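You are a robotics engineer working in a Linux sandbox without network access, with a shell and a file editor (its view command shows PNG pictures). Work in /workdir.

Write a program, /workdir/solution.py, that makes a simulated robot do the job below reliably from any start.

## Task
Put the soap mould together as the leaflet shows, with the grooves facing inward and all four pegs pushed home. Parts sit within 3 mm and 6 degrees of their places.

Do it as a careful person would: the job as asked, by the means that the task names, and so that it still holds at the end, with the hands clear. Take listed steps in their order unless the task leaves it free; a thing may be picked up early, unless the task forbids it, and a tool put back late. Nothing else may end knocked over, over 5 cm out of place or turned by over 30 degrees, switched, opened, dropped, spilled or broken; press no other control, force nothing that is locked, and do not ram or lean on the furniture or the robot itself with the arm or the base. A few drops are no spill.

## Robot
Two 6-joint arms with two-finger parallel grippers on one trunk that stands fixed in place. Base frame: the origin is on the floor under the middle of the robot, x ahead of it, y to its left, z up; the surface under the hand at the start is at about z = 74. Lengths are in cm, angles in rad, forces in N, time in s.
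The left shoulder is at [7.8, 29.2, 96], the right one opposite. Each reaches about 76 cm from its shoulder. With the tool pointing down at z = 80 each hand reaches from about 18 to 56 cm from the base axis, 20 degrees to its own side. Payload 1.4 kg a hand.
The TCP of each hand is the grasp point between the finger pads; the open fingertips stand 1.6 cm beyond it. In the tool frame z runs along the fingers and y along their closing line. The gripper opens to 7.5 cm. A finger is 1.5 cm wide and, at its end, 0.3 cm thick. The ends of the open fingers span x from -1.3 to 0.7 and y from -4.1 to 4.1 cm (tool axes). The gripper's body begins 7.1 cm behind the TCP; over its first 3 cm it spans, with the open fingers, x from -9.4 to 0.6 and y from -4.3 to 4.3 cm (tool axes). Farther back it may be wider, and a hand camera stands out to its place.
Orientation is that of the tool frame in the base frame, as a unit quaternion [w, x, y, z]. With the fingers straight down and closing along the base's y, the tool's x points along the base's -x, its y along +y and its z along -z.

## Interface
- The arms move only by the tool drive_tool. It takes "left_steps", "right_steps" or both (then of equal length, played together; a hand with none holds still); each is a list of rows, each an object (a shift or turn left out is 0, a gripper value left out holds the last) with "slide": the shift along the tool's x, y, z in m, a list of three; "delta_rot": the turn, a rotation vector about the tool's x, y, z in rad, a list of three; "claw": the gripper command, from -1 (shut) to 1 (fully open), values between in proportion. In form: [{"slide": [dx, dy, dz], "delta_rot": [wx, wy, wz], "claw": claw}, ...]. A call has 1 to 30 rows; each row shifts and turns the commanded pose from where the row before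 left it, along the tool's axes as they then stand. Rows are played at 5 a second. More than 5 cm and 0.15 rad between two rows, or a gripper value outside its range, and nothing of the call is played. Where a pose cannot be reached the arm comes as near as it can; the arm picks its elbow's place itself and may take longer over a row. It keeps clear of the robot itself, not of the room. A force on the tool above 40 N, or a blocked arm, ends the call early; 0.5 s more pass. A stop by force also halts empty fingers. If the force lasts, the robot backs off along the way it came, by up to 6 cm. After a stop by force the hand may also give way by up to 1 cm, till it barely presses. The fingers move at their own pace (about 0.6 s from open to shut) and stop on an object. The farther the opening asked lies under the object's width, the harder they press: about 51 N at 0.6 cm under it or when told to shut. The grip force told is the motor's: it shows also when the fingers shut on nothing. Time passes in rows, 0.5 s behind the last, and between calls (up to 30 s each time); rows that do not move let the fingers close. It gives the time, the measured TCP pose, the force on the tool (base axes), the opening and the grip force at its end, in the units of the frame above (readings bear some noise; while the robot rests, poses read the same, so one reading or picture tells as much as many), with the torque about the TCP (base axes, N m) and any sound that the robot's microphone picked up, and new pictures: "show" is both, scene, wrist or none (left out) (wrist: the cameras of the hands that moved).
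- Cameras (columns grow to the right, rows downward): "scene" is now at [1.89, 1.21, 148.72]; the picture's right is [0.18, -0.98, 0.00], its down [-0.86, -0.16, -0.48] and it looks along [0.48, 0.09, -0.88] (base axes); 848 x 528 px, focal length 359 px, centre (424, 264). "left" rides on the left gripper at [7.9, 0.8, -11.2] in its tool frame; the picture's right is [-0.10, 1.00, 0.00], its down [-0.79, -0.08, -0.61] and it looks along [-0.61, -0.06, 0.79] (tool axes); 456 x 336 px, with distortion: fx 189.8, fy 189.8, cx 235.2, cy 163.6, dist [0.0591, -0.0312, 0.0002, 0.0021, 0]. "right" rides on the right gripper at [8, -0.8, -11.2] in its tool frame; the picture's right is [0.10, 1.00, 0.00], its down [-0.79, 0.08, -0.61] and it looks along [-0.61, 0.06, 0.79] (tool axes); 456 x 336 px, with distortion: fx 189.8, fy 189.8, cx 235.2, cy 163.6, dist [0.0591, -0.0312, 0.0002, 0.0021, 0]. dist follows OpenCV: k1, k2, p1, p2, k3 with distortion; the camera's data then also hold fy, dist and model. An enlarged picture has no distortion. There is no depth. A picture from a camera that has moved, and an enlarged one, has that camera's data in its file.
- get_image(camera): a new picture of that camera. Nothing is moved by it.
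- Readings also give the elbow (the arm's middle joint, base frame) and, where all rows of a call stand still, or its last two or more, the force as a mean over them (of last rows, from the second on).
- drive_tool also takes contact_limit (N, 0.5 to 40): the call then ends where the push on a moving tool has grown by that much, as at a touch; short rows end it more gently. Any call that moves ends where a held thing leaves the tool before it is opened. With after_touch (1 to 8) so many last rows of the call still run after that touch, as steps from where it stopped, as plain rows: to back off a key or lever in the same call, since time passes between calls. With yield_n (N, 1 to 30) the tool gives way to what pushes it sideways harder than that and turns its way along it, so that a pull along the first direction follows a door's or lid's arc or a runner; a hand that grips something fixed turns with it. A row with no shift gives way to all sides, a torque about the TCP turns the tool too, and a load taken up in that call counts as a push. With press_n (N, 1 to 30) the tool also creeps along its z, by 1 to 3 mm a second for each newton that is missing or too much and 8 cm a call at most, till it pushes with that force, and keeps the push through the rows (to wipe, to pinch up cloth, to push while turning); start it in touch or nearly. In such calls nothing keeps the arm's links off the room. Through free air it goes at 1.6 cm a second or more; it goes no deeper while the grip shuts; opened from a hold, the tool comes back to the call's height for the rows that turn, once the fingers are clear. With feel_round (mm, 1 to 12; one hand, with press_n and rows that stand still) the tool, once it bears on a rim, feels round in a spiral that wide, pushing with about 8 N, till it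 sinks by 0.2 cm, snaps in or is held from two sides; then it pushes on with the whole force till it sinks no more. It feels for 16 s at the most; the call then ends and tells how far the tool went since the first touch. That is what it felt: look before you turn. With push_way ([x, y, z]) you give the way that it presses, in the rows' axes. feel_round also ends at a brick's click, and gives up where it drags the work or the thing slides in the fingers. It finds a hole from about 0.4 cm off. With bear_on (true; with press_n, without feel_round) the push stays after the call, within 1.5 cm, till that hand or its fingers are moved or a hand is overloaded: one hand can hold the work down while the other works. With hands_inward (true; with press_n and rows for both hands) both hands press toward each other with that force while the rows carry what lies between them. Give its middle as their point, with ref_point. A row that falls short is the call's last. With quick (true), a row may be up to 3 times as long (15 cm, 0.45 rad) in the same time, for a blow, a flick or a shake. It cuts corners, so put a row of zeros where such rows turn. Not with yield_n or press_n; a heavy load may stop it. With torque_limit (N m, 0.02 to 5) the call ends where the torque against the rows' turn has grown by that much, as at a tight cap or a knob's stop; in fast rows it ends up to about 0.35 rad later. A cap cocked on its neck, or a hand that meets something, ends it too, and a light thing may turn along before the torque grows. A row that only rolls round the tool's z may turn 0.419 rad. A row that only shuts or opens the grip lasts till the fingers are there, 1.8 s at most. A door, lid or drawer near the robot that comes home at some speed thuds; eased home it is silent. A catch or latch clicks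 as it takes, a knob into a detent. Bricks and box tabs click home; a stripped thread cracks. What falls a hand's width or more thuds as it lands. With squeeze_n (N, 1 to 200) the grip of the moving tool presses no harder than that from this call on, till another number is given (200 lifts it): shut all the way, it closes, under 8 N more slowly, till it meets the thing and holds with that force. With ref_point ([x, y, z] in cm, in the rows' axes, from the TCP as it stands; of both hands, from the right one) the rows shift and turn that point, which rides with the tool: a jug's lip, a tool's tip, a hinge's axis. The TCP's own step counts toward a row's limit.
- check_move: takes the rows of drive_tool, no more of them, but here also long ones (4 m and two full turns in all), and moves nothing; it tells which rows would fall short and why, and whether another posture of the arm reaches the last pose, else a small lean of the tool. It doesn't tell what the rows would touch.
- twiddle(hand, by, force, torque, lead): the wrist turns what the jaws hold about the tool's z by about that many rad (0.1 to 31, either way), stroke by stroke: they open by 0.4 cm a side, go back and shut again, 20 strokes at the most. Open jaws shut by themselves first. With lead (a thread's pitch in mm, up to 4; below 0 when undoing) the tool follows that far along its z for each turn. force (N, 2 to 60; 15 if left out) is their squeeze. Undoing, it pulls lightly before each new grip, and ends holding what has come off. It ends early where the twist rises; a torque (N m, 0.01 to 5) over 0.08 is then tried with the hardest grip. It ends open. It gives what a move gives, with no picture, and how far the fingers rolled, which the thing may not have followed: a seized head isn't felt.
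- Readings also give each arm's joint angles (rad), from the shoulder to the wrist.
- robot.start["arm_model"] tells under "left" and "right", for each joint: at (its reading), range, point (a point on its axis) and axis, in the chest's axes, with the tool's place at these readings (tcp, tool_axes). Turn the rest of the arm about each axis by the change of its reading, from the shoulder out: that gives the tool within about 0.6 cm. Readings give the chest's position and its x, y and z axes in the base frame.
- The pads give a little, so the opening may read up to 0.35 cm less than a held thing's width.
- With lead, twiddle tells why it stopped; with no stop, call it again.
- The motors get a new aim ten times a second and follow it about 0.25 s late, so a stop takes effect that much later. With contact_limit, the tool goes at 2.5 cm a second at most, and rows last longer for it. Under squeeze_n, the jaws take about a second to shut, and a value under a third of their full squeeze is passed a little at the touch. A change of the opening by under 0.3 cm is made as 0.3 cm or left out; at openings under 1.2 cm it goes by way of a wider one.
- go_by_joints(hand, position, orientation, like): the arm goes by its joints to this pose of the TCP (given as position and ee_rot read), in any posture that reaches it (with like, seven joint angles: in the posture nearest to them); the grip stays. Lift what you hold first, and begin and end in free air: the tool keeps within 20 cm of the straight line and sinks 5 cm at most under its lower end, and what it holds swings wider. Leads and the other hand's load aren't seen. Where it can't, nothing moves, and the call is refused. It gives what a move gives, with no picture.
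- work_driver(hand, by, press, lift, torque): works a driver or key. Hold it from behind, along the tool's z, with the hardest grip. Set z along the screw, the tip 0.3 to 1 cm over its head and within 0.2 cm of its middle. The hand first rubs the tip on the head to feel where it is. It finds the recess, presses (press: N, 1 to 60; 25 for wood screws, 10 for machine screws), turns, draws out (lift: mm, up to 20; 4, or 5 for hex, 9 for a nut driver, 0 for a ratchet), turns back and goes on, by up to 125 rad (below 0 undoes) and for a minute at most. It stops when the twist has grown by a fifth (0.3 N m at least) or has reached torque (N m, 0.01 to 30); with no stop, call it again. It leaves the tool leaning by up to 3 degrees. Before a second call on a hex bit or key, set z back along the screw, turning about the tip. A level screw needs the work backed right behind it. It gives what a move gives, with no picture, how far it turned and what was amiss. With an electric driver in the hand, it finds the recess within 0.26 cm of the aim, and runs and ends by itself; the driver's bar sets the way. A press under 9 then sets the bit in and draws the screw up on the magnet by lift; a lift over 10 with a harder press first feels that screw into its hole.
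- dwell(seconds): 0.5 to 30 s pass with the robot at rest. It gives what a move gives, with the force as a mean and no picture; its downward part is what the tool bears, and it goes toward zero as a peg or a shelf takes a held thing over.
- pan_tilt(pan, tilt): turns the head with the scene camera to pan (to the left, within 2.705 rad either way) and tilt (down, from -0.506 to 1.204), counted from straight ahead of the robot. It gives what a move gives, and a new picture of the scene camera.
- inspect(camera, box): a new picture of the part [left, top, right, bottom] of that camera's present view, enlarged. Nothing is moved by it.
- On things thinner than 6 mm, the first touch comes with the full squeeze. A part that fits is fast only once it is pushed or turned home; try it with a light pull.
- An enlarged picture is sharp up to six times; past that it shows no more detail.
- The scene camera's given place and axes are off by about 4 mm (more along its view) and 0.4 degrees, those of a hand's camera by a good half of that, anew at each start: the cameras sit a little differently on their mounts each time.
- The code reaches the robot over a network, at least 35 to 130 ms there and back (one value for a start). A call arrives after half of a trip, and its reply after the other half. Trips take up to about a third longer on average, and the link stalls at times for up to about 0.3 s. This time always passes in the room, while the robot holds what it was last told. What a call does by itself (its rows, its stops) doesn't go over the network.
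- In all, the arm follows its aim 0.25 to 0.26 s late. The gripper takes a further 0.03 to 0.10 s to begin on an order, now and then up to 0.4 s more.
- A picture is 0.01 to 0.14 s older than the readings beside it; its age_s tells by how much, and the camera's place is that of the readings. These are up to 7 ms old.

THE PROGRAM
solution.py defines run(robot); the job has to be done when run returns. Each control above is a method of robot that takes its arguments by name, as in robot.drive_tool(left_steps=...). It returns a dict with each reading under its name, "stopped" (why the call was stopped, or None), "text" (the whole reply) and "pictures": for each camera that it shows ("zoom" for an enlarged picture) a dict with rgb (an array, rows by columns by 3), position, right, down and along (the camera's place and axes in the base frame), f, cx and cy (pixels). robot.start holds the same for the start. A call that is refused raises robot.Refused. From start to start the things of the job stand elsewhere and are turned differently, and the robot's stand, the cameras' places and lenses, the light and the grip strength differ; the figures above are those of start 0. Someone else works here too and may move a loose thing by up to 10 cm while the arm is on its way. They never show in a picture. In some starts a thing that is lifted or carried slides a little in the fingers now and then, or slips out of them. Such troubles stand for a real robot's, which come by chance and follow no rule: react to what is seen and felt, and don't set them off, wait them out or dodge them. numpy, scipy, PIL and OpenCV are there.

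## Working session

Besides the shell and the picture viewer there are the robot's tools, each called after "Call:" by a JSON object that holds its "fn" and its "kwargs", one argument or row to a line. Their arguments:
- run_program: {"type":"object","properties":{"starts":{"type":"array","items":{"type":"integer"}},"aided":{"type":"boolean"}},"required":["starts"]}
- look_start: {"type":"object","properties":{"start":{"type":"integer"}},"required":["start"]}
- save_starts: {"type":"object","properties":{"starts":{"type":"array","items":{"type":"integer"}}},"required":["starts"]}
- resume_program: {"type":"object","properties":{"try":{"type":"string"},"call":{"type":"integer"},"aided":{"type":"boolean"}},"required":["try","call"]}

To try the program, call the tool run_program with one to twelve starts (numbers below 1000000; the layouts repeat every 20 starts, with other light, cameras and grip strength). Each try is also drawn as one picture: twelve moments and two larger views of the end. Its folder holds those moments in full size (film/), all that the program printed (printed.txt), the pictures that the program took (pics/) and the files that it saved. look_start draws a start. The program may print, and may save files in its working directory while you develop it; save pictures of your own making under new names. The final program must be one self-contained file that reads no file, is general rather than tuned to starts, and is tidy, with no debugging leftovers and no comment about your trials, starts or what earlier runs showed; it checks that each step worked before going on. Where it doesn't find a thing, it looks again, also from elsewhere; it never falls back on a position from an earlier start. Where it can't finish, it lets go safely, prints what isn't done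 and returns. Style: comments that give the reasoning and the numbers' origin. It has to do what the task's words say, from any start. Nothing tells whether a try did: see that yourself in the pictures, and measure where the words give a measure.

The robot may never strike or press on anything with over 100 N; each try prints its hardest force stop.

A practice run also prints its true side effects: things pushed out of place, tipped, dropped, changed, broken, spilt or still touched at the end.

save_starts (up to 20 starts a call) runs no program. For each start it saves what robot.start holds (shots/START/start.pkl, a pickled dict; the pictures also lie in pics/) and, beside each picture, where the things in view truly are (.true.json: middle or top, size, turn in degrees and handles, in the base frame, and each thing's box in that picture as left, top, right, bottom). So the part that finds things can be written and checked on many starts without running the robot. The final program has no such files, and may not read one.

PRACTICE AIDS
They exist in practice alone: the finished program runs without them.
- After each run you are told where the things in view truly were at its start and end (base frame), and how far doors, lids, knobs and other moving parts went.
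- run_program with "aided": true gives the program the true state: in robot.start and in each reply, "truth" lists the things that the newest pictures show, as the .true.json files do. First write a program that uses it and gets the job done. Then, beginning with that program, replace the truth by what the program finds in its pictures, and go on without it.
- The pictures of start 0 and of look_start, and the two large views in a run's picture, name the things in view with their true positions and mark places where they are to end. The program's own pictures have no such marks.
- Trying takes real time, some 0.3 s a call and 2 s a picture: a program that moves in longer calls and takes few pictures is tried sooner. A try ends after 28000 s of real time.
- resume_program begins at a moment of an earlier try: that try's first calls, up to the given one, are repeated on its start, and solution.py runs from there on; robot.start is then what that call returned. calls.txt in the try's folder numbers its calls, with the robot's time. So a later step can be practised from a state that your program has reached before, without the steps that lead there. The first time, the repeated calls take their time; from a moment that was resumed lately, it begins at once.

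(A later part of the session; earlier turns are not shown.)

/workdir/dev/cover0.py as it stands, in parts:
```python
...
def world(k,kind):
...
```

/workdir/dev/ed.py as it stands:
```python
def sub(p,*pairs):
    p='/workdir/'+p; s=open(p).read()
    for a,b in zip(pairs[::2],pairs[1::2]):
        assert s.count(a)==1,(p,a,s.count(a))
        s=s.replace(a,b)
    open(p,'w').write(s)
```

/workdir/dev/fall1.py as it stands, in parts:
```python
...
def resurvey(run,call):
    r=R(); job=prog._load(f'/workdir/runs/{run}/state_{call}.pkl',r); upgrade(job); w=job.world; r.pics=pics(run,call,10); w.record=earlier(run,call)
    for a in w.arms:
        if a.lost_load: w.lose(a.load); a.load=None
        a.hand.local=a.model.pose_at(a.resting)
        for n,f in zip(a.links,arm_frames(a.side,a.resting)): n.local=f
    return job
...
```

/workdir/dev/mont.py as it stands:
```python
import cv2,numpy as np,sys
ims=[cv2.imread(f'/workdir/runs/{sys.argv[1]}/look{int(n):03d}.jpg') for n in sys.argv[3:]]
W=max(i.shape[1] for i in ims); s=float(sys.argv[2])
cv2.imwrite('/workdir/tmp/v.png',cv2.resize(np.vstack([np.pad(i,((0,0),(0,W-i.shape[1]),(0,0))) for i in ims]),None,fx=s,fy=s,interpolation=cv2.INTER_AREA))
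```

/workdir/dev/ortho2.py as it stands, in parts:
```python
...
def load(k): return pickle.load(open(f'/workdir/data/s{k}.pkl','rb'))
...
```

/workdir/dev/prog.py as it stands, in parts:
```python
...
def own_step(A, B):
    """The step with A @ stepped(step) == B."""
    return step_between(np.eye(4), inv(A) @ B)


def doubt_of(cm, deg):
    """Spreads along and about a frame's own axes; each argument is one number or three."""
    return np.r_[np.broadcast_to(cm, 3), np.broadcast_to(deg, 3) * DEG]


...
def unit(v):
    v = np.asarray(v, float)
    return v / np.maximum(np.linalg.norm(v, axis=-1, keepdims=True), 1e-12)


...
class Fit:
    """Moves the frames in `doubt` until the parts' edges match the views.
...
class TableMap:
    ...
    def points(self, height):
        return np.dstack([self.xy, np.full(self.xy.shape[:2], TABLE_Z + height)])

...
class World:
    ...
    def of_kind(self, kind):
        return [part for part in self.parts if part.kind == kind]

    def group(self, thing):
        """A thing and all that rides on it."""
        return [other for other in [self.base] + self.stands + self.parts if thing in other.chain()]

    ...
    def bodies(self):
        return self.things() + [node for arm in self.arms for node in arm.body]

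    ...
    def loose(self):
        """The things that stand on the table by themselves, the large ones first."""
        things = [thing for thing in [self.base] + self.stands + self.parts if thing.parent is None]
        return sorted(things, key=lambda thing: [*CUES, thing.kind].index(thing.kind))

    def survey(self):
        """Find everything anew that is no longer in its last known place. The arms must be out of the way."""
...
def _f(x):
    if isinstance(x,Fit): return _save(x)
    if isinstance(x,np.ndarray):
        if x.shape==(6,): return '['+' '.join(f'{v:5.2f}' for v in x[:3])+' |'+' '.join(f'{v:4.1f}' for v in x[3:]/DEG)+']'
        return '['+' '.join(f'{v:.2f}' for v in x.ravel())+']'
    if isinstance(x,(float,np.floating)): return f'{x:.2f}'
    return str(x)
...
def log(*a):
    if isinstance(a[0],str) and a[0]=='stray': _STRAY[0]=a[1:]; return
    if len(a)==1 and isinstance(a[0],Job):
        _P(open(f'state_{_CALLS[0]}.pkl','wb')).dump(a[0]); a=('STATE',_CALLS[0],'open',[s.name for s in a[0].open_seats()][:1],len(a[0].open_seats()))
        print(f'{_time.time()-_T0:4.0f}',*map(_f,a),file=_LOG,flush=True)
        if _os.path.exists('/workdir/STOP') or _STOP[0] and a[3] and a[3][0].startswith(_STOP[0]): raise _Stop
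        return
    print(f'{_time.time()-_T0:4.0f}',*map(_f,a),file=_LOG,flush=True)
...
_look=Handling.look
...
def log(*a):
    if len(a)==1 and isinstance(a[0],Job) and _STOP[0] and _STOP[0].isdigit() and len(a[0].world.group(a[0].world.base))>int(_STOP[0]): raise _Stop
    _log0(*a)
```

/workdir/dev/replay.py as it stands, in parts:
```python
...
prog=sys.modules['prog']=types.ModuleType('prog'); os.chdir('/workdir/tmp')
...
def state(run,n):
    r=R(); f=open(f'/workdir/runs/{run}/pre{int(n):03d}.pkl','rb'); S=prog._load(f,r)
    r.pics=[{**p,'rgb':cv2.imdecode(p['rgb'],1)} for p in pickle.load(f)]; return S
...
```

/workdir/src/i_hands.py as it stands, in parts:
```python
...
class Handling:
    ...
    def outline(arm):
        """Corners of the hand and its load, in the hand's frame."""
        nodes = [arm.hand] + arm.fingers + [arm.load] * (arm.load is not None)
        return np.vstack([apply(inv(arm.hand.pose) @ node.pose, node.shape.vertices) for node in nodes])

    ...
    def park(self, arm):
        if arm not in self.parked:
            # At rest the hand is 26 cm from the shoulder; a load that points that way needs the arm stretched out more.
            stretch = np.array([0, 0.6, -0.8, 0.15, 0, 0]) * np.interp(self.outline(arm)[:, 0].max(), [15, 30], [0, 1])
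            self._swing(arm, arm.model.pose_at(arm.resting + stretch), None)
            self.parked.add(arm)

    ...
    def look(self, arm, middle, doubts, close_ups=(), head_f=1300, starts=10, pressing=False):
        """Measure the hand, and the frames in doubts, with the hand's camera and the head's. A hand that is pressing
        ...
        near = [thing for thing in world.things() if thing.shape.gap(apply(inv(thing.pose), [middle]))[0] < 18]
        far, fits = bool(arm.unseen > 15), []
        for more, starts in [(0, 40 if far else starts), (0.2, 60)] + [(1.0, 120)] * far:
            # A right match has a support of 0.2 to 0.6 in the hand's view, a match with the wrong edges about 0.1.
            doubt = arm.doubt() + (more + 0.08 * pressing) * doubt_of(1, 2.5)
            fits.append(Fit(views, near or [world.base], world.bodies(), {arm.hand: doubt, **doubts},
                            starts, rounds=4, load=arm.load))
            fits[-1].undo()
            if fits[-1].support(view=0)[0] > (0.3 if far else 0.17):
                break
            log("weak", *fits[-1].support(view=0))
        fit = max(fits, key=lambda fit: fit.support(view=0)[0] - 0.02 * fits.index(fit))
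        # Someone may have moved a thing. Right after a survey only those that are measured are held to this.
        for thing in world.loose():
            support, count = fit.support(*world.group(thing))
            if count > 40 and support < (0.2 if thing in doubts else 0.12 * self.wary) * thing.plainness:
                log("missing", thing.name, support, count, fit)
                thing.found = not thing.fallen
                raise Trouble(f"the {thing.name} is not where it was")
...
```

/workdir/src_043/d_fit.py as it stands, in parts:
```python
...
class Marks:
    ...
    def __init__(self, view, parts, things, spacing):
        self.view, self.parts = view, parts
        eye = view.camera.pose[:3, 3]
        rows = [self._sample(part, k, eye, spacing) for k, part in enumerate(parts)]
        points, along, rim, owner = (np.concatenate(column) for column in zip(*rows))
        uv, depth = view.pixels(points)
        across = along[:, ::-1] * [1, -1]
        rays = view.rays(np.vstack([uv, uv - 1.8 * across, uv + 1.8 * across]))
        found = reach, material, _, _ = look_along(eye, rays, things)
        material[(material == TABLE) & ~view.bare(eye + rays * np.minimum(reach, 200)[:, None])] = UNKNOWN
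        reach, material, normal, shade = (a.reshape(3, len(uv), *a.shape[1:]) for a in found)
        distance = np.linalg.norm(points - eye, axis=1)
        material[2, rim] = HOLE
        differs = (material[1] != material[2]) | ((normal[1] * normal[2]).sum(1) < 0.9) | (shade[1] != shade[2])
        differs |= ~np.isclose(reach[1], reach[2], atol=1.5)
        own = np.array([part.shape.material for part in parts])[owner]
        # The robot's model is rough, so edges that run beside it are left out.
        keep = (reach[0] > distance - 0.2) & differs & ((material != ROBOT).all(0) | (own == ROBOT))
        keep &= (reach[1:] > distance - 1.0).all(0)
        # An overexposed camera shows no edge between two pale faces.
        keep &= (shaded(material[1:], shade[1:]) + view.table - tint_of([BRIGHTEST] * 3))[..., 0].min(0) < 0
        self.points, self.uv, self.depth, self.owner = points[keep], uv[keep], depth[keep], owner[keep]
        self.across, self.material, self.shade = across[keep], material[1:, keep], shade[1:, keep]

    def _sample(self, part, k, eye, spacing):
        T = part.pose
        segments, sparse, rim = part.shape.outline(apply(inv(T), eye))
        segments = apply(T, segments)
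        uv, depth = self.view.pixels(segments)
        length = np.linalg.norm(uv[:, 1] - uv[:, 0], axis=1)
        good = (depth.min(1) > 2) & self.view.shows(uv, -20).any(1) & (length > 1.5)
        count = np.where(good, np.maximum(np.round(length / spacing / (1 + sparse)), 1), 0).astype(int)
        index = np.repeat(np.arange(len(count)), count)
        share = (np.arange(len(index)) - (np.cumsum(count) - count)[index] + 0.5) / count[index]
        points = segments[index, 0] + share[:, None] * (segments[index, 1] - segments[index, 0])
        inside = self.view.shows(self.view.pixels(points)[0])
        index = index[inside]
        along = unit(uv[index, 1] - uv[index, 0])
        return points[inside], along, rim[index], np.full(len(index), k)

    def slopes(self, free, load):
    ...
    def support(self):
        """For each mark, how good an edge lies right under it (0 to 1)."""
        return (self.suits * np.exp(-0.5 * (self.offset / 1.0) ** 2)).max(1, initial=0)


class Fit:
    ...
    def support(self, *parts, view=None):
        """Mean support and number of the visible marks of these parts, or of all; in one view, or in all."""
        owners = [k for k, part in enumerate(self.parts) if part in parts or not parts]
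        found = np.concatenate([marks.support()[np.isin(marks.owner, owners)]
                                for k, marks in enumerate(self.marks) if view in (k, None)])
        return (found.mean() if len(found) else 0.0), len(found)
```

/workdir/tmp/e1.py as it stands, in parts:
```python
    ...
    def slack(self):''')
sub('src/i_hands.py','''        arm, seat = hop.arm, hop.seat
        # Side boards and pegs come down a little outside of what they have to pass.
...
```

View /workdir/tmp/v.png

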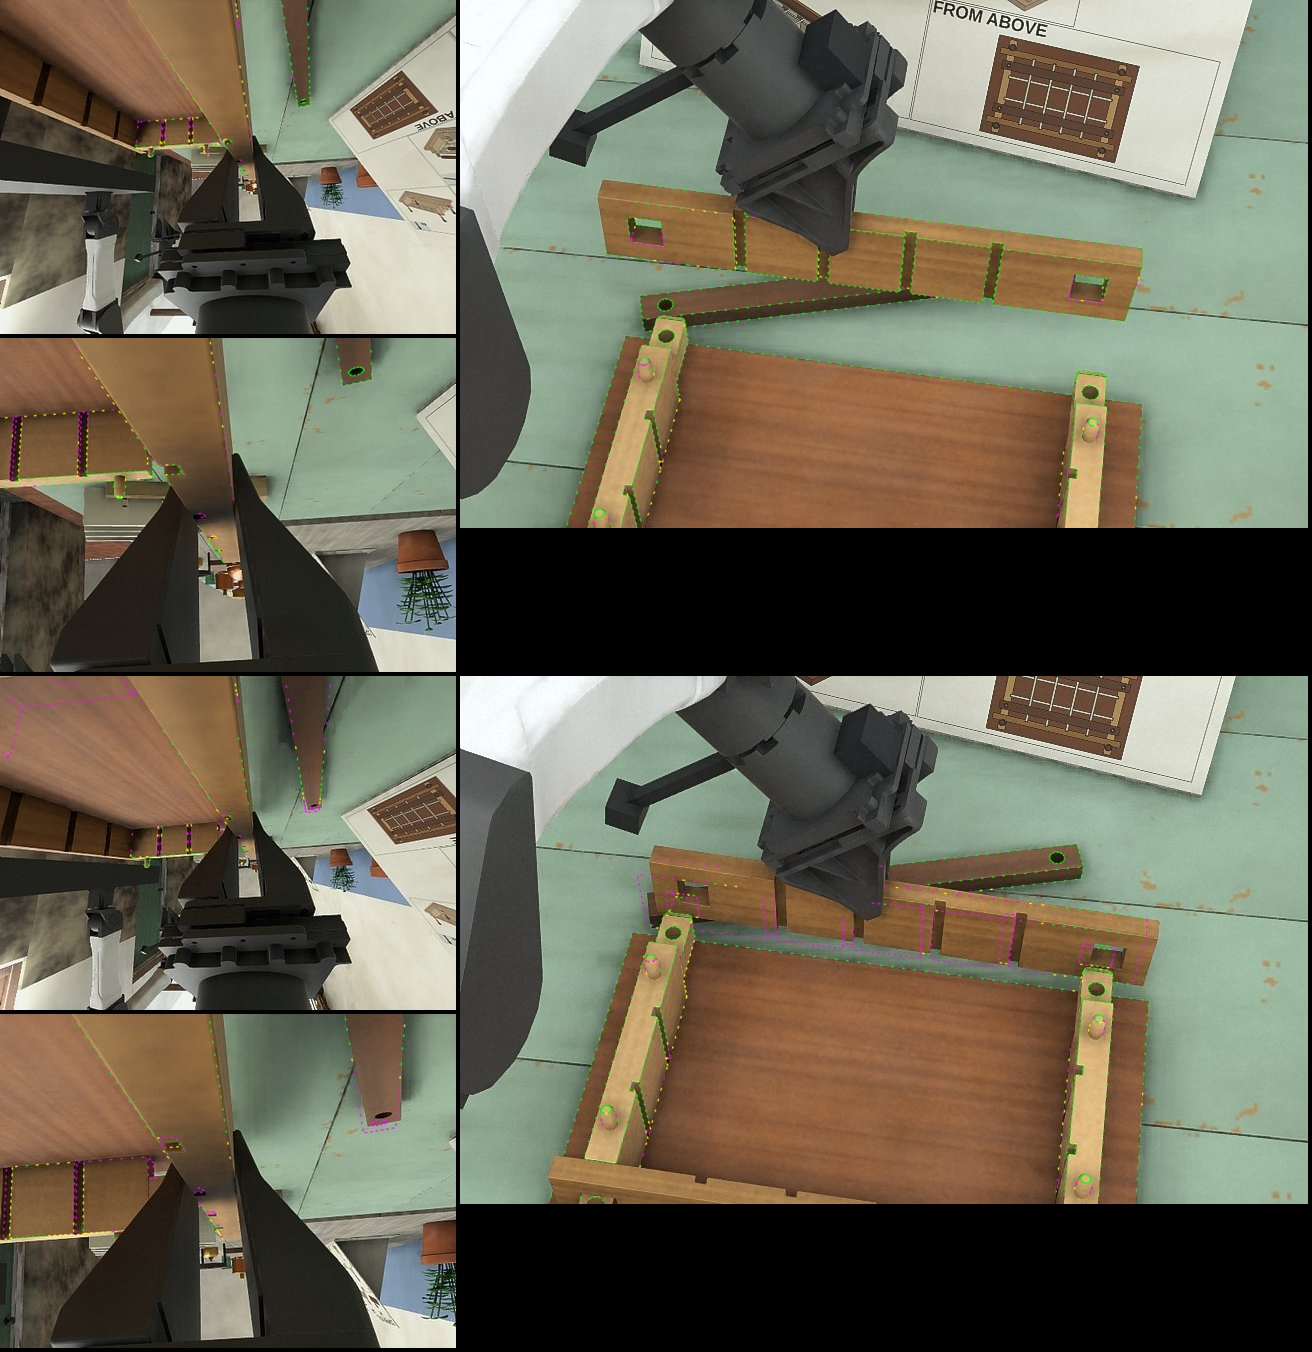

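```bash
cd /workdir; cp -r src src_054; cd dev; cat > e.py <<'EOF'
from ed import sub
sub('src/d_fit.py', '''        points, along, rim, owner = (np.concatenate(column) for column in zip(*rows))
''','''        points, along, rim, crosswise, owner = (np.concatenate(column) for column in zip(*rows))
''','''        self.across, self.material, self.shade = across[keep], material[1:, keep], shade[1:, keep]
''','''        self.across, self.crosswise = across[keep], crosswise[keep]
        self.material, self.shade = material[1:, keep], shade[1:, keep]
''','''        return points[inside], along, rim[index], np.full(len(index), k)
''','''        crosswise = abs(unit(np.cross(segments[index, 0] - eye, segments[index, 1] - eye)) @ T[:3, 0]) > 0.4
        return points[inside], along, rim[index], crosswise, np.full(len(index), k)
''')
EOF
python e.py; cat > q.py <<'EOF'
import sys
from replay import *
import random,glob
prog.log=lambda *a:None
def rows(run,n):
    h,arm,middle,doubts,a,k=state(run,n)
    try: fit=prog._look(h,arm,middle,doubts,*a,**k)
    except Trouble as e: return
    W=h.world
    for t in [t for t in W.loose() if t.found]+[arm.load]*(arm.load is not None):
        own=[k for k,p in enumerate(fit.parts) if p in W.group(t)]
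        s=np.concatenate([m.support()[np.isin(m.owner,own)] for m in fit.marks]); c=np.concatenate([m.crosswise[np.isin(m.owner,own)] for m in fit.marks])
        m=fit.marks[-1]; hs=m.support()[np.isin(m.owner,own)]
        if len(s)>10: print(run,n,t.name.replace(' ','_'),'load' if t is arm.load else 'aim' if t in doubts else 'by',f'{s.mean():.2f} {len(s)} {s[c].mean() if c.any() else 0:.2f} {c.sum()} {hs.mean() if len(hs) else 0:.2f} {len(hs)}',flush=True)
if sys.argv[1]=='all':
    L=sorted(glob.glob('/workdir/runs/054*/pre*.pkl')); random.Random(0).shuffle(L)
    for f in L[int(sys.argv[2]):700:2]: rows(f.split('/')[-2],int(f[-7:-4]))
else:
    for n in sys.argv[2:]: rows(sys.argv[1],n)
EOF
python q.py 054_start109 9 11 187 189 190 194; python q.py 054_start106 62 63 66 67 68 69 70 | grep load
export OMP_NUM_THREADS=1 OPENBLAS_NUM_THREADS=1; (timeout 500 python q.py all 0 > ../tmp/cw0.txt &  timeout 500 python q.py all 1 > ../tmp/cw1.txt; wait); wc -l ../tmp/cw?.txt
```

```text
054_start109 9 base by 0.71 197 0.71 129 0.73 191
054_start109 9 batten_2 aim 0.22 220 0.02 42 0.06 119
054_start109 11 base by 0.75 163 0.73 105 0.75 163
054_start109 11 batten_2 aim 0.26 244 0.02 36 0.07 123
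054_start109 187 base by 0.42 1605 0.35 411 0.47 1117
054_start109 187 batten_2 aim 0.55 115 0.02 5 0.58 86
054_start109 189 base by 0.41 1364 0.35 324 0.46 1017
054_start109 189 batten_2 aim 0.35 95 0.01 2 0.35 51
054_start109 190 base aim 0.42 1769 0.35 493 0.47 1189
054_start109 190 batten_2 load 0.27 167 0.06 19 0.27 122
054_start109 194 base aim 0.39 1762 0.35 451 0.43 1132
054_start109 194 batten_2 load 0.19 163 0.02 19 0.21 118
054_start106 62 side_board_2 load 0.44 396 0.41 129 0.49 305
054_start106 63 side_board_2 load 0.16 380 0.02 124 0.10 289
054_start106 66 side_board_2 load 0.27 366 0.03 120 0.28 295
054_start106 67 side_board_2 load 0.28 243 0.03 80 0.25 160
054_start106 68 side_board_2 load 0.36 182 0.04 27 0.33 95
054_start106 69 side_board_2 load 0.36 171 0.04 21 0.37 86
054_start106 70 side_board_2 load 0.38 166 0.05 19 0.44 82
   986 ../tmp/cw0.txt
   991 ../tmp/cw1.txt
  1977 total
```

```bash
cd /workdir; python - <<'EOF'
import numpy as np,collections
R=[l.split() for f in '01' for l in open(f'tmp/cw{f}.txt')]
G=collections.defaultdict(list)
for r in R:
    if r[0].endswith('109') and r[2]=='batten_2' or r[0].endswith('106') and r[2]=='side_board_2': continue
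    G[r[2].rstrip('_1234'),r[3]].append(r)
for k,v in sorted(G.items()):
    a=np.array([r[4:] for r in v],float); ok=a[:,3]>=8
    if not ok.any(): continue
    print(k,len(v),ok.sum(),'mean',np.percentile(a[:,0],[0,2,50]).round(2),'cross',np.percentile(a[ok,2],[0,2,50]).round(2),'head',np.percentile(a[a[:,5]>10,4],[0,2,50]).round(2) if (a[:,5]>10).any() else '')
for v in G.values():
    for r in v:
        if float(r[6])<0.11 and int(r[7])>=6: print(*r)
EOF
```

```text
('base', 'aim') 444 444 mean [0.24 0.34 0.42] cross [0.18 0.23 0.35] head [0.16 0.34 0.44]
('base', 'by') 196 196 mean [0.28 0.32 0.48] cross [0.26 0.3  0.44] head [0.28 0.31 0.5 ]
('batten', 'aim') 22 22 mean [0.54 0.54 0.68] cross [0.65 0.66 0.74] head [0.52 0.53 0.73]
('batten', 'by') 299 245 mean [0.31 0.39 0.71] cross [0.12 0.42 0.69] head [0.27 0.46 0.76]
('batten', 'load') 39 39 mean [0.27 0.3  0.38] cross [0.36 0.38 0.61] head [0.34 0.35 0.41]
('end_board', 'aim') 38 38 mean [0.38 0.4  0.53] cross [0.4  0.42 0.49] head [0.46 0.46 0.54]
('end_board', 'by') 35 35 mean [0.46 0.47 0.58] cross [0.39 0.4  0.52] head [0.46 0.5  0.6 ]
('end_board', 'load') 46 46 mean [0.35 0.39 0.45] cross [0.34 0.36 0.41] head [0.39 0.4  0.48]
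('long_divider', 'load') 47 47 mean [0.28 0.33 0.46] cross [0.15 0.17 0.34] head [0.28 0.3  0.45]
('long_rack', 'aim') 25 25 mean [0.53 0.53 0.59] cross [0.46 0.46 0.5 ] head [0.51 0.51 0.58]
('long_rack', 'by') 100 96 mean [0.29 0.34 0.56] cross [0.15 0.21 0.46] head [0.4  0.43 0.57]
('peg', 'load') 84 60 mean [0.1  0.12 0.38] cross [0.07 0.1  0.25] head [0.15 0.17 0.49]
('peg_block', 'aim') 47 47 mean [0.48 0.49 0.6 ] cross [0.48 0.49 0.58] head [0.53 0.53 0.59]
('peg_block', 'by') 110 100 mean [0.43 0.47 0.58] cross [0.42 0.47 0.6 ] head [0.48 0.5  0.63]
('short_divider', 'load') 102 84 mean [0.3  0.34 0.42] cross [0.24 0.26 0.4 ] head [0.05 0.1  0.35]
('short_rack', 'aim') 50 50 mean [0.45 0.48 0.55] cross [0.44 0.45 0.5 ] head [0.42 0.5  0.56]
('short_rack', 'by') 98 95 mean [0.39 0.44 0.56] cross [0.27 0.32 0.45] head [0.42 0.47 0.56]
('side_board', 'aim') 40 40 mean [0.4  0.41 0.52] cross [0.32 0.33 0.5 ] head [0.43 0.44 0.53]
('side_board', 'by') 54 52 mean [0.36 0.36 0.48] cross [0.26 0.32 0.42] head [0.11 0.38 0.5 ]
('side_board', 'load') 40 38 mean [0.32 0.32 0.39] cross [0.26 0.27 0.38] head [0.36 0.37 0.43]
054_start104 91 peg_3 load 0.10 55 0.07 40 0.00 0
054_start108 76 peg_1 load 0.13 53 0.10 38 0.08 2
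```

```bash
cd /workdir/dev; cat > e.py <<'EOF'
from ed import sub
sub('src/d_fit.py', '''        """Mean support and number of the visible marks of these parts, or of all; in one view, or in all."""
        owners = [k for k, part in enumerate(self.parts) if part in parts or not parts]
        found = np.concatenate([marks.support()[np.isin(marks.owner, owners)]
                                for k, marks in enumerate(self.marks) if view in (k, None)])
        return (found.mean() if len(found) else 0.0), len(found)
''','''        """Mean support and number of the visible marks of these parts, or of all; in one view, or in all. A part
        that has slid along its length still matches with its long edges, so its crosswise ones set a limit."""
        owners = [k for k, part in enumerate(self.parts) if part in parts or not parts]
        found, crosswise = np.hstack([np.array([marks.support(), marks.crosswise])[:, np.isin(marks.owner, owners)]
                                      for k, marks in enumerate(self.marks) if view in (k, None)])
        limit = 2.5 * (found @ crosswise + 0.6) / (crosswise.sum() + 2)
        return min(found.sum() / max(len(found), 1), limit), len(found)
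''')
EOF
python e.py; python replay.py 054_start106 63 65 66; tail -12 ../tmp/log.txt | cut -c1-200;  python replay.py 054_start109 8 9 11 187 188; cat fall1.py; cat fall2.py | head -60
```

```text
grasp [-0.01  0.04 -0.02 | 0.2 -0.1  0.1] [  0.06 380.  ]
base [-0.01 -0.01  0.00 | 0.0 -0.0  0.0] [  0.44 131.  ]
end board 1 [ 0.03 -0.01  0.00 | 0.1  0.0  0.0] [  0.38 275.  ]
end board 2 [-0.04 -0.03  0.00 |-0.1 -0.0  0.1] [  0.42 244.  ]
0.4s
the left hand's camera does not show what it should
0.9s
grasp [ 0.03 -0.01  0.39 |-0.3  0.1 -0.9] [  0.09 366.  ]
base [ 0.00 -0.00  0.00 |-0.0 -0.0 -0.0] [  0.55 113.  ]
end board 1 [ 0.03 -0.03  0.00 |-0.0 -0.0  0.0] [  0.38 281.  ]
end board 2 [-0.05 -0.03  0.00 |-0.1  0.0  0.1] [  0.55 173.  ]
0.4s
   0    look 1 l un 8 sup 0.19 0.18 0.39 low 0.06 hand [-0.29 -0.05 -0.11 |-0.3 -1.2 -0.3] grasp [-0.01  0.04 -0.02 | 0.2 -0.1  0.1] 0.06
   1 weak 0.14 191
   1 weak 0.14 191
   1 lost 0.14 191 look 2
   2    look 3 l un 268 sup 0.31 0.30 0.48 low 0.09 hand [ 0.65 -0.13  0.28 | 0.3 -0.4  0.2] grasp [ 0.03 -0.01  0.39 |-0.3  0.1 -0.9] 0.09
batten 2 [ 0.00 -0.00  0.00 |-0.0 -0.0  0.0] [  0.78 246.  ]
0.3s
the batten 2 is not where it was
0.2s
the batten 2 is not where it was
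0.2s
batten 2 [-0.01 -0.00  0.00 |-0.0 -0.0 -0.0] [  0.25 115.  ]
0.5s
the batten 2 is not where it was
0.4s
# offline: the map, the chart and the patches right after a drop
from fall0 import *
def earlier(run,call):
    """the record of the last complete survey before that call"""
    C=['inspect' in l for l in open(f'/workdir/runs/{run}/calls.txt').read().splitlines()]; S=sorted(int(f.split('_')[-1][:-4]) for f in glob.glob(f'/workdir/runs/{run}/state_*.pkl'))
    for i in range(int(call)-1,0,-1):
        if C[i-1:i+6]==[False]+[True]*6 and np.allclose(pics(run,i,1)[0]['along'],pics(run,0,1)[0]['along'],atol=.003):
            r=R(); w=prog._load(f'/workdir/runs/{run}/state_{min(s for s in S if s>i)}.pkl',r).world
            if all(t.found and not t.fallen for t in w.loose()):
                r.pics=pics(run,i); return TableMap([w.head_view(p,1100) for p in w.TILES]).record(w.bodies())
def resurvey(run,call):
    r=R(); job=prog._load(f'/workdir/runs/{run}/state_{call}.pkl',r); upgrade(job); w=job.world; r.pics=pics(run,call,10); w.record=earlier(run,call)
    for a in w.arms:
        if a.lost_load: w.lose(a.load); a.load=None
        a.hand.local=a.model.pose_at(a.resting)
        for n,f in zip(a.links,arm_frames(a.side,a.resting)): n.local=f
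    return job
def mapim(W,h=0):
    t=W.map.tints(h)[0]+W.table; g=t[...,0]-t[...,1]/2+t[...,2]/3; r=g+t[...,1]; b=(r+g)/2-t[...,2]
    im=np.ascontiguousarray(np.clip(np.exp(np.dstack([r,g,b]))-12,0,255).astype(np.uint8))
    for m,c in ((W.from_edge>0,(255,0,0)),(W.from_other==0,(0,0,255))):
        m=cv2.resize(m.astype(np.uint8),None,fx=4,fy=4,interpolation=0); cv2.drawContours(im,cv2.findContours(m,cv2.RETR_LIST,1)[0],-1,c,1)
    return im[::-1,::-1].copy()
if __name__=='__main__':
    prog._LOG=sys.stdout
    job=resurvey(*sys.argv[1:3]); w=job.world; keep=w.from_edge,w.from_other; w.survey(); w.from_edge,w.from_other=keep
    cv2.imwrite('/workdir/tmp/a.png',cv2.resize(mapim(w),None,fx=2,fy=2)[...,::-1])
# regression over recorded drops: python fall2.py [filter...]; -p also plans
from fall1 import *
import re,ast,io
def cases(pattern):
    for f in sorted(glob.glob(f'/workdir/runs/{pattern}/log.txt')):
        run=f.split('/')[3]
        if not os.path.exists(f'/workdir/runs/{run}/pics'): continue
        L=open(f).read().splitlines()
        for i,l in enumerate(L):
            if 'no longer in' in l:
                name=l.split('the ')[1].split(' is')[0]; st=[x.split()[2] for x in L[i:i+4] if ' STATE ' in x]
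                j=next((j for j in range(i,min(i+40,len(L)-1)) if f' search {name} ' in L[j]),None)
                tr=[ast.literal_eval(t) for t in re.findall(r'\(\[.*?\)',L[j+1])] if j and 'truth' in L[j+1] else []
                if st: yield run,st[0],name,tr
if __name__=='__main__':
    a=[x for x in sys.argv[1:] if not x.startswith('-')]
    for run,call,name,tr in cases(a[0]):
        if a[1:] and not any(k in name or k==call for k in a[1:]): continue
        prog._LOG=sys.stdout if '-v' in sys.argv else io.StringIO()
        job=resurvey(run,call); w=job.world; p=next(p for p in w.parts if p.name==name); t0=time.time()
        for o in w.parts:
            if o.fallen: o.found=False
        lost=[o for o in w.loose() if o.kind==p.kind and not o.found]; w.survey()
        if tr: p=min(lost,key=lambda o:np.linalg.norm(apply(o.pose,o.shape.bounds.mean(0))-tr[0][0])); name=p.name
        c=apply(p.pose,p.shape.bounds.mean(0))
        err=min([(np.linalg.norm(c-t[0]),t) for t in tr],default=(-1,''))
        sup=[l.split(name)[1].split()[0] for l in (prog._LOG.getvalue().splitlines() if '-v' not in sys.argv else []) if f'search {name}' in l]
        print(run[-4:],call,name,'found' if p.found else 'NOT  ',*sup[:1],p.seat.name if p.seat else '',c.round(1),f'tilt {tilt_of(p.pose)/DEG:.0f} err {err[0]:.1f}',err[1] if err[0]>1.2 or not p.found else '',f'{time.time()-t0:.0f}s',flush=True)
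```

```bash
cd /workdir/dev; cat > e.py <<'EOF'
from ed import sub
sub('src/i_hands.py', '''            if fits[-1].support(view=0)[0] > (0.3 if far else 0.17):
                break
''','''            suspect = far or arm.load is not None and fits[-1].support(arm.load)[0] < 0.2 * arm.load.plainness
            if fits[-1].support(view=0)[0] > (0.3 if suspect else 0.17):
                break
''','''            # At rest the hand is 26 cm from the shoulder; a load that points that way needs the arm stretched out more.
            stretch = np.array([0, 0.6, -0.8, 0.15, 0, 0]) * np.interp(self.outline(arm)[:, 0].max(), [15, 30], [0, 1])
''','''            # At rest the hand is 26 cm from the shoulder; a load that points that way needs the arm stretched out more.
            stretch = np.array([0, 0.6, -0.8, 0.15, 0, 0]) * np.interp(self.outline(arm)[:, 0].max(), [10, 20], [0, 1])
''')
EOF
python e.py; python replay.py 054_start106 63; tail -12 ../tmp/log.txt | cut -c1-200; cat > q.py <<'EOF'
from replay import *
for n in (66,67,68):
    h,arm,middle,doubts,a,k=state('054_start106',n); fit=h.look(arm,middle,doubts,*a,**k); b=arm.grasp.local
    w=Fit(fit.views,[arm.load],h.world.bodies(),{arm.grasp: doubt_of([0.5, 0.05, 0.8], [1, 10, 1])}, 80, 4); print(fit.support(arm.load),w.support(),prog._f(own_step(b,arm.grasp.local)))
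EOF
python q.py; cat > q.py <<'EOF'
from fall1 import *
prog._LOG=sys.stdout
import re
L=open('/workdir/runs/054_start109/log.txt').read().splitlines()
calls=[l.split()[2] for l,m,n in zip(L,L[1:],L[2:]) if ' STATE ' in l and ('examined' in n or 'examined' in m) and 'STATE' not in m]
i=next(i for i,l in enumerate(L) if 'TROUBLE' in l); calls.insert(0,L[i+1].split()[2])
for c in calls:
    job=resurvey('054_start109',c); w=job.world; b=w.of_kind('batten')[1]; T=b.pose; w.survey(); print(c,b.found,b.fallen,prog._f(own_step(T,b.pose)))
EOF
python q.py
```

```text
grasp [-0.06  0.07 -0.07 |-0.1 -0.3  0.3] [  0.52 389.  ]
base [-0.01 -0.01  0.00 | 0.0 -0.0  0.0] [  0.44 137.  ]
end board 1 [ 0.04 -0.02  0.00 | 0.0 -0.0  0.0] [  0.39 283.  ]
end board 2 [-0.04 -0.03  0.00 |-0.1 -0.0  0.1] [  0.52 198.  ]
0.9s
   0 weak 0.19 164
   1    look 1 l un 8 sup 0.35 0.29 0.57 low 0.39 hand [-1.07  0.14  0.05 | 0.1  0.0  1.1] grasp [-0.06  0.07 -0.07 |-0.1 -0.3  0.3] 0.52
(np.float64(0.08561534532218386), 366) (np.float64(0.45637741959205574), 369) [ 0.50  0.01 -0.42 | 0.4  0.1 -0.4]
(np.float64(0.09657796736589461), 243) (np.float64(0.3111501360266527), 250) [ 0.72  0.01 -0.59 | 0.3 -0.4 -0.6]
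(np.float64(0.14277734289908628), 182) (np.float64(0.5088210607505368), 190) [ 0.77 -0.02 -0.54 | 0.5  0.4 -0.3]
   3 search batten 2 0.72 False [56.68 24.50 74.00] 78.34 0.00
90 True False [ 7.38 -0.01 -0.00 | 0.0  0.0 -0.0]
   6 search batten 2 0.72 False [56.68 24.49 74.00] 78.33 0.00
188 True False [ 7.38 -0.00 -0.00 | 0.0  0.0  0.0]
   9 search batten 2 0.74 False [56.81 24.46 74.00] 77.72 0.00
291 True False [ 7.47 -0.13 -0.00 | 0.0  0.0 -0.6]
  13 search batten 2 0.74 False [56.81 24.46 74.00] 77.72 0.00
524 True False [ 7.37 -0.00 -0.00 | 0.0  0.0 -0.0]
  16 search batten 2 0.74 False [56.81 24.46 74.00] 77.72 0.00
623 True False [ 7.33  0.00 -0.00 | 0.0  0.0  0.0]
  19 search batten 2 0.75 False [56.81 24.46 74.00] 77.72 0.00
886 True False [ 7.41  0.00 -0.00 | 0.0  0.0  0.0]
```

```bash
cd /workdir; for s in 100 102; do grep -B7 "TROUBLE" runs/054_start$s/log.txt | cut -c1-175; done
```

```text
2101    look 238 l un 0 sup 0.33 0.22 0.25 0.44 low 0.05 hand [-0.01  0.06 -0.07 |-0.1 -0.0 -0.0] grasp [ 0.01 -0.02  0.03 | 0.2  0.2  0.1] 0.35
2101 stage -0.33 try 0 short 0.07 [-0.20  0.06 -0.33 | 0.0 -0.1 -0.0] [-0.60 2.40 10.30]
2110    move l 1 gap 1.89 by [0.21 -0.01 0.02] lag [-0.19 -0.03  0.04 | 0.2 -0.1 -0.1] F [1, 1, 0] 
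2112    move l 2 open 3.4 gap 3.39 by [0.19 0.03 -0.04] lag [-0.24 -0.03  0.02 | 0.0 -0.1 -0.1] F [1, 0, -1] 
2113    move l 4 gap 3.39 by [0.11 1.37 2.70] lag [-0.26 -0.01 -0.14 | 0.5  0.3  0.1] F [0, 0, 0] 
2115    look 239 l un 3 sup 0.32 0.43 low 0.07 hand [-0.07 -0.13  0.12 | 0.4  0.2 -0.1] base [-0.00 -0.00  0.00 |-0.0  0.0 -0.0] 0.64
2115 let go batten 2 [-0.03  0.06  0.03 | 0.1  0.1  0.1]
2115 TROUBLE the short divider 1 does not sit as it should 
1597    move l 2 gap 1.92 by [-0.17 -0.24 -0.72] lag [ 0.14  0.21  0.11 | 0.3 -0.3  0.2] F [1, 0, 1] 
1601    look 197 l un 1 sup 0.30 0.32 0.23 0.40 low 0.14 hand [-0.00  0.00  0.02 |-0.1 -0.1 -0.0] grasp [-0.00  0.02 -0.06 |-0.2  0.0  0.0] 0.32
1607    move l 4 gap 1.92 by [-0.19 -0.28 -1.04] lag [ 0.09  0.14  0.06 |-0.0 -0.2  0.5] F [2, 1, 0] 
1611 weak 0.17 424
1613 weak 0.17 424
1613 lost 0.14 376 look 198
1618    move l 2 gap 1.92 by [-0.09 -0.14 1.29] lag [ 0.11  0.08 -0.18 |-0.0 -0.2  0.4] F [1, 0, -1] 
1618 TROUBLE the left hand's camera does not show what it should 
--
1722 weak 0.14 466
1722 lost 0.13 418 look 204
1733    move l 1 gap 1.92 by [-0.09 -0.13 -0.05] lag [ 0.16  0.15  0.13 | 0.2 -0.2  0.1] F [0, 0, 2] 
1736    move l 2 open 3.4 gap 3.40 by [-0.16 -0.15 -0.13] lag [ 0.13  0.11  0.11 | 0.2 -0.2  0.2] F [-1, 1, 0] 
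1737    move l 4 gap 3.40 by [0.25 1.10 2.74] lag [ 0.04  0.05 -0.00 | 0.1 -0.2  0.3] F [0, 0, -1] 
1738    look 205 l un 4 sup 0.19 0.43 low 0.09 hand [-0.07 -0.08  0.10 | 0.4  0.0  0.0] base [-0.01 -0.01  0.00 | 0.0 -0.0  0.0] 0.62
1738 let go batten 1 [ 0.01 -0.05  0.05 |-0.5 -0.2  0.1]
1738 TROUBLE the short divider 1 does not sit as it should 
```

```bash
cd /workdir; python dev/mont.py 054_start100 1 239; cp tmp/v.png tmp/v1.png; python dev/mont.py 054_start102 1 198; python - <<'EOF'
import cv2,numpy as np
a,b=cv2.imread('tmp/v1.png'),cv2.imread('tmp/v.png'); cv2.imwrite('tmp/v.png',np.vstack([a,b[:676]]))
EOF
```

```text
(no output)
```

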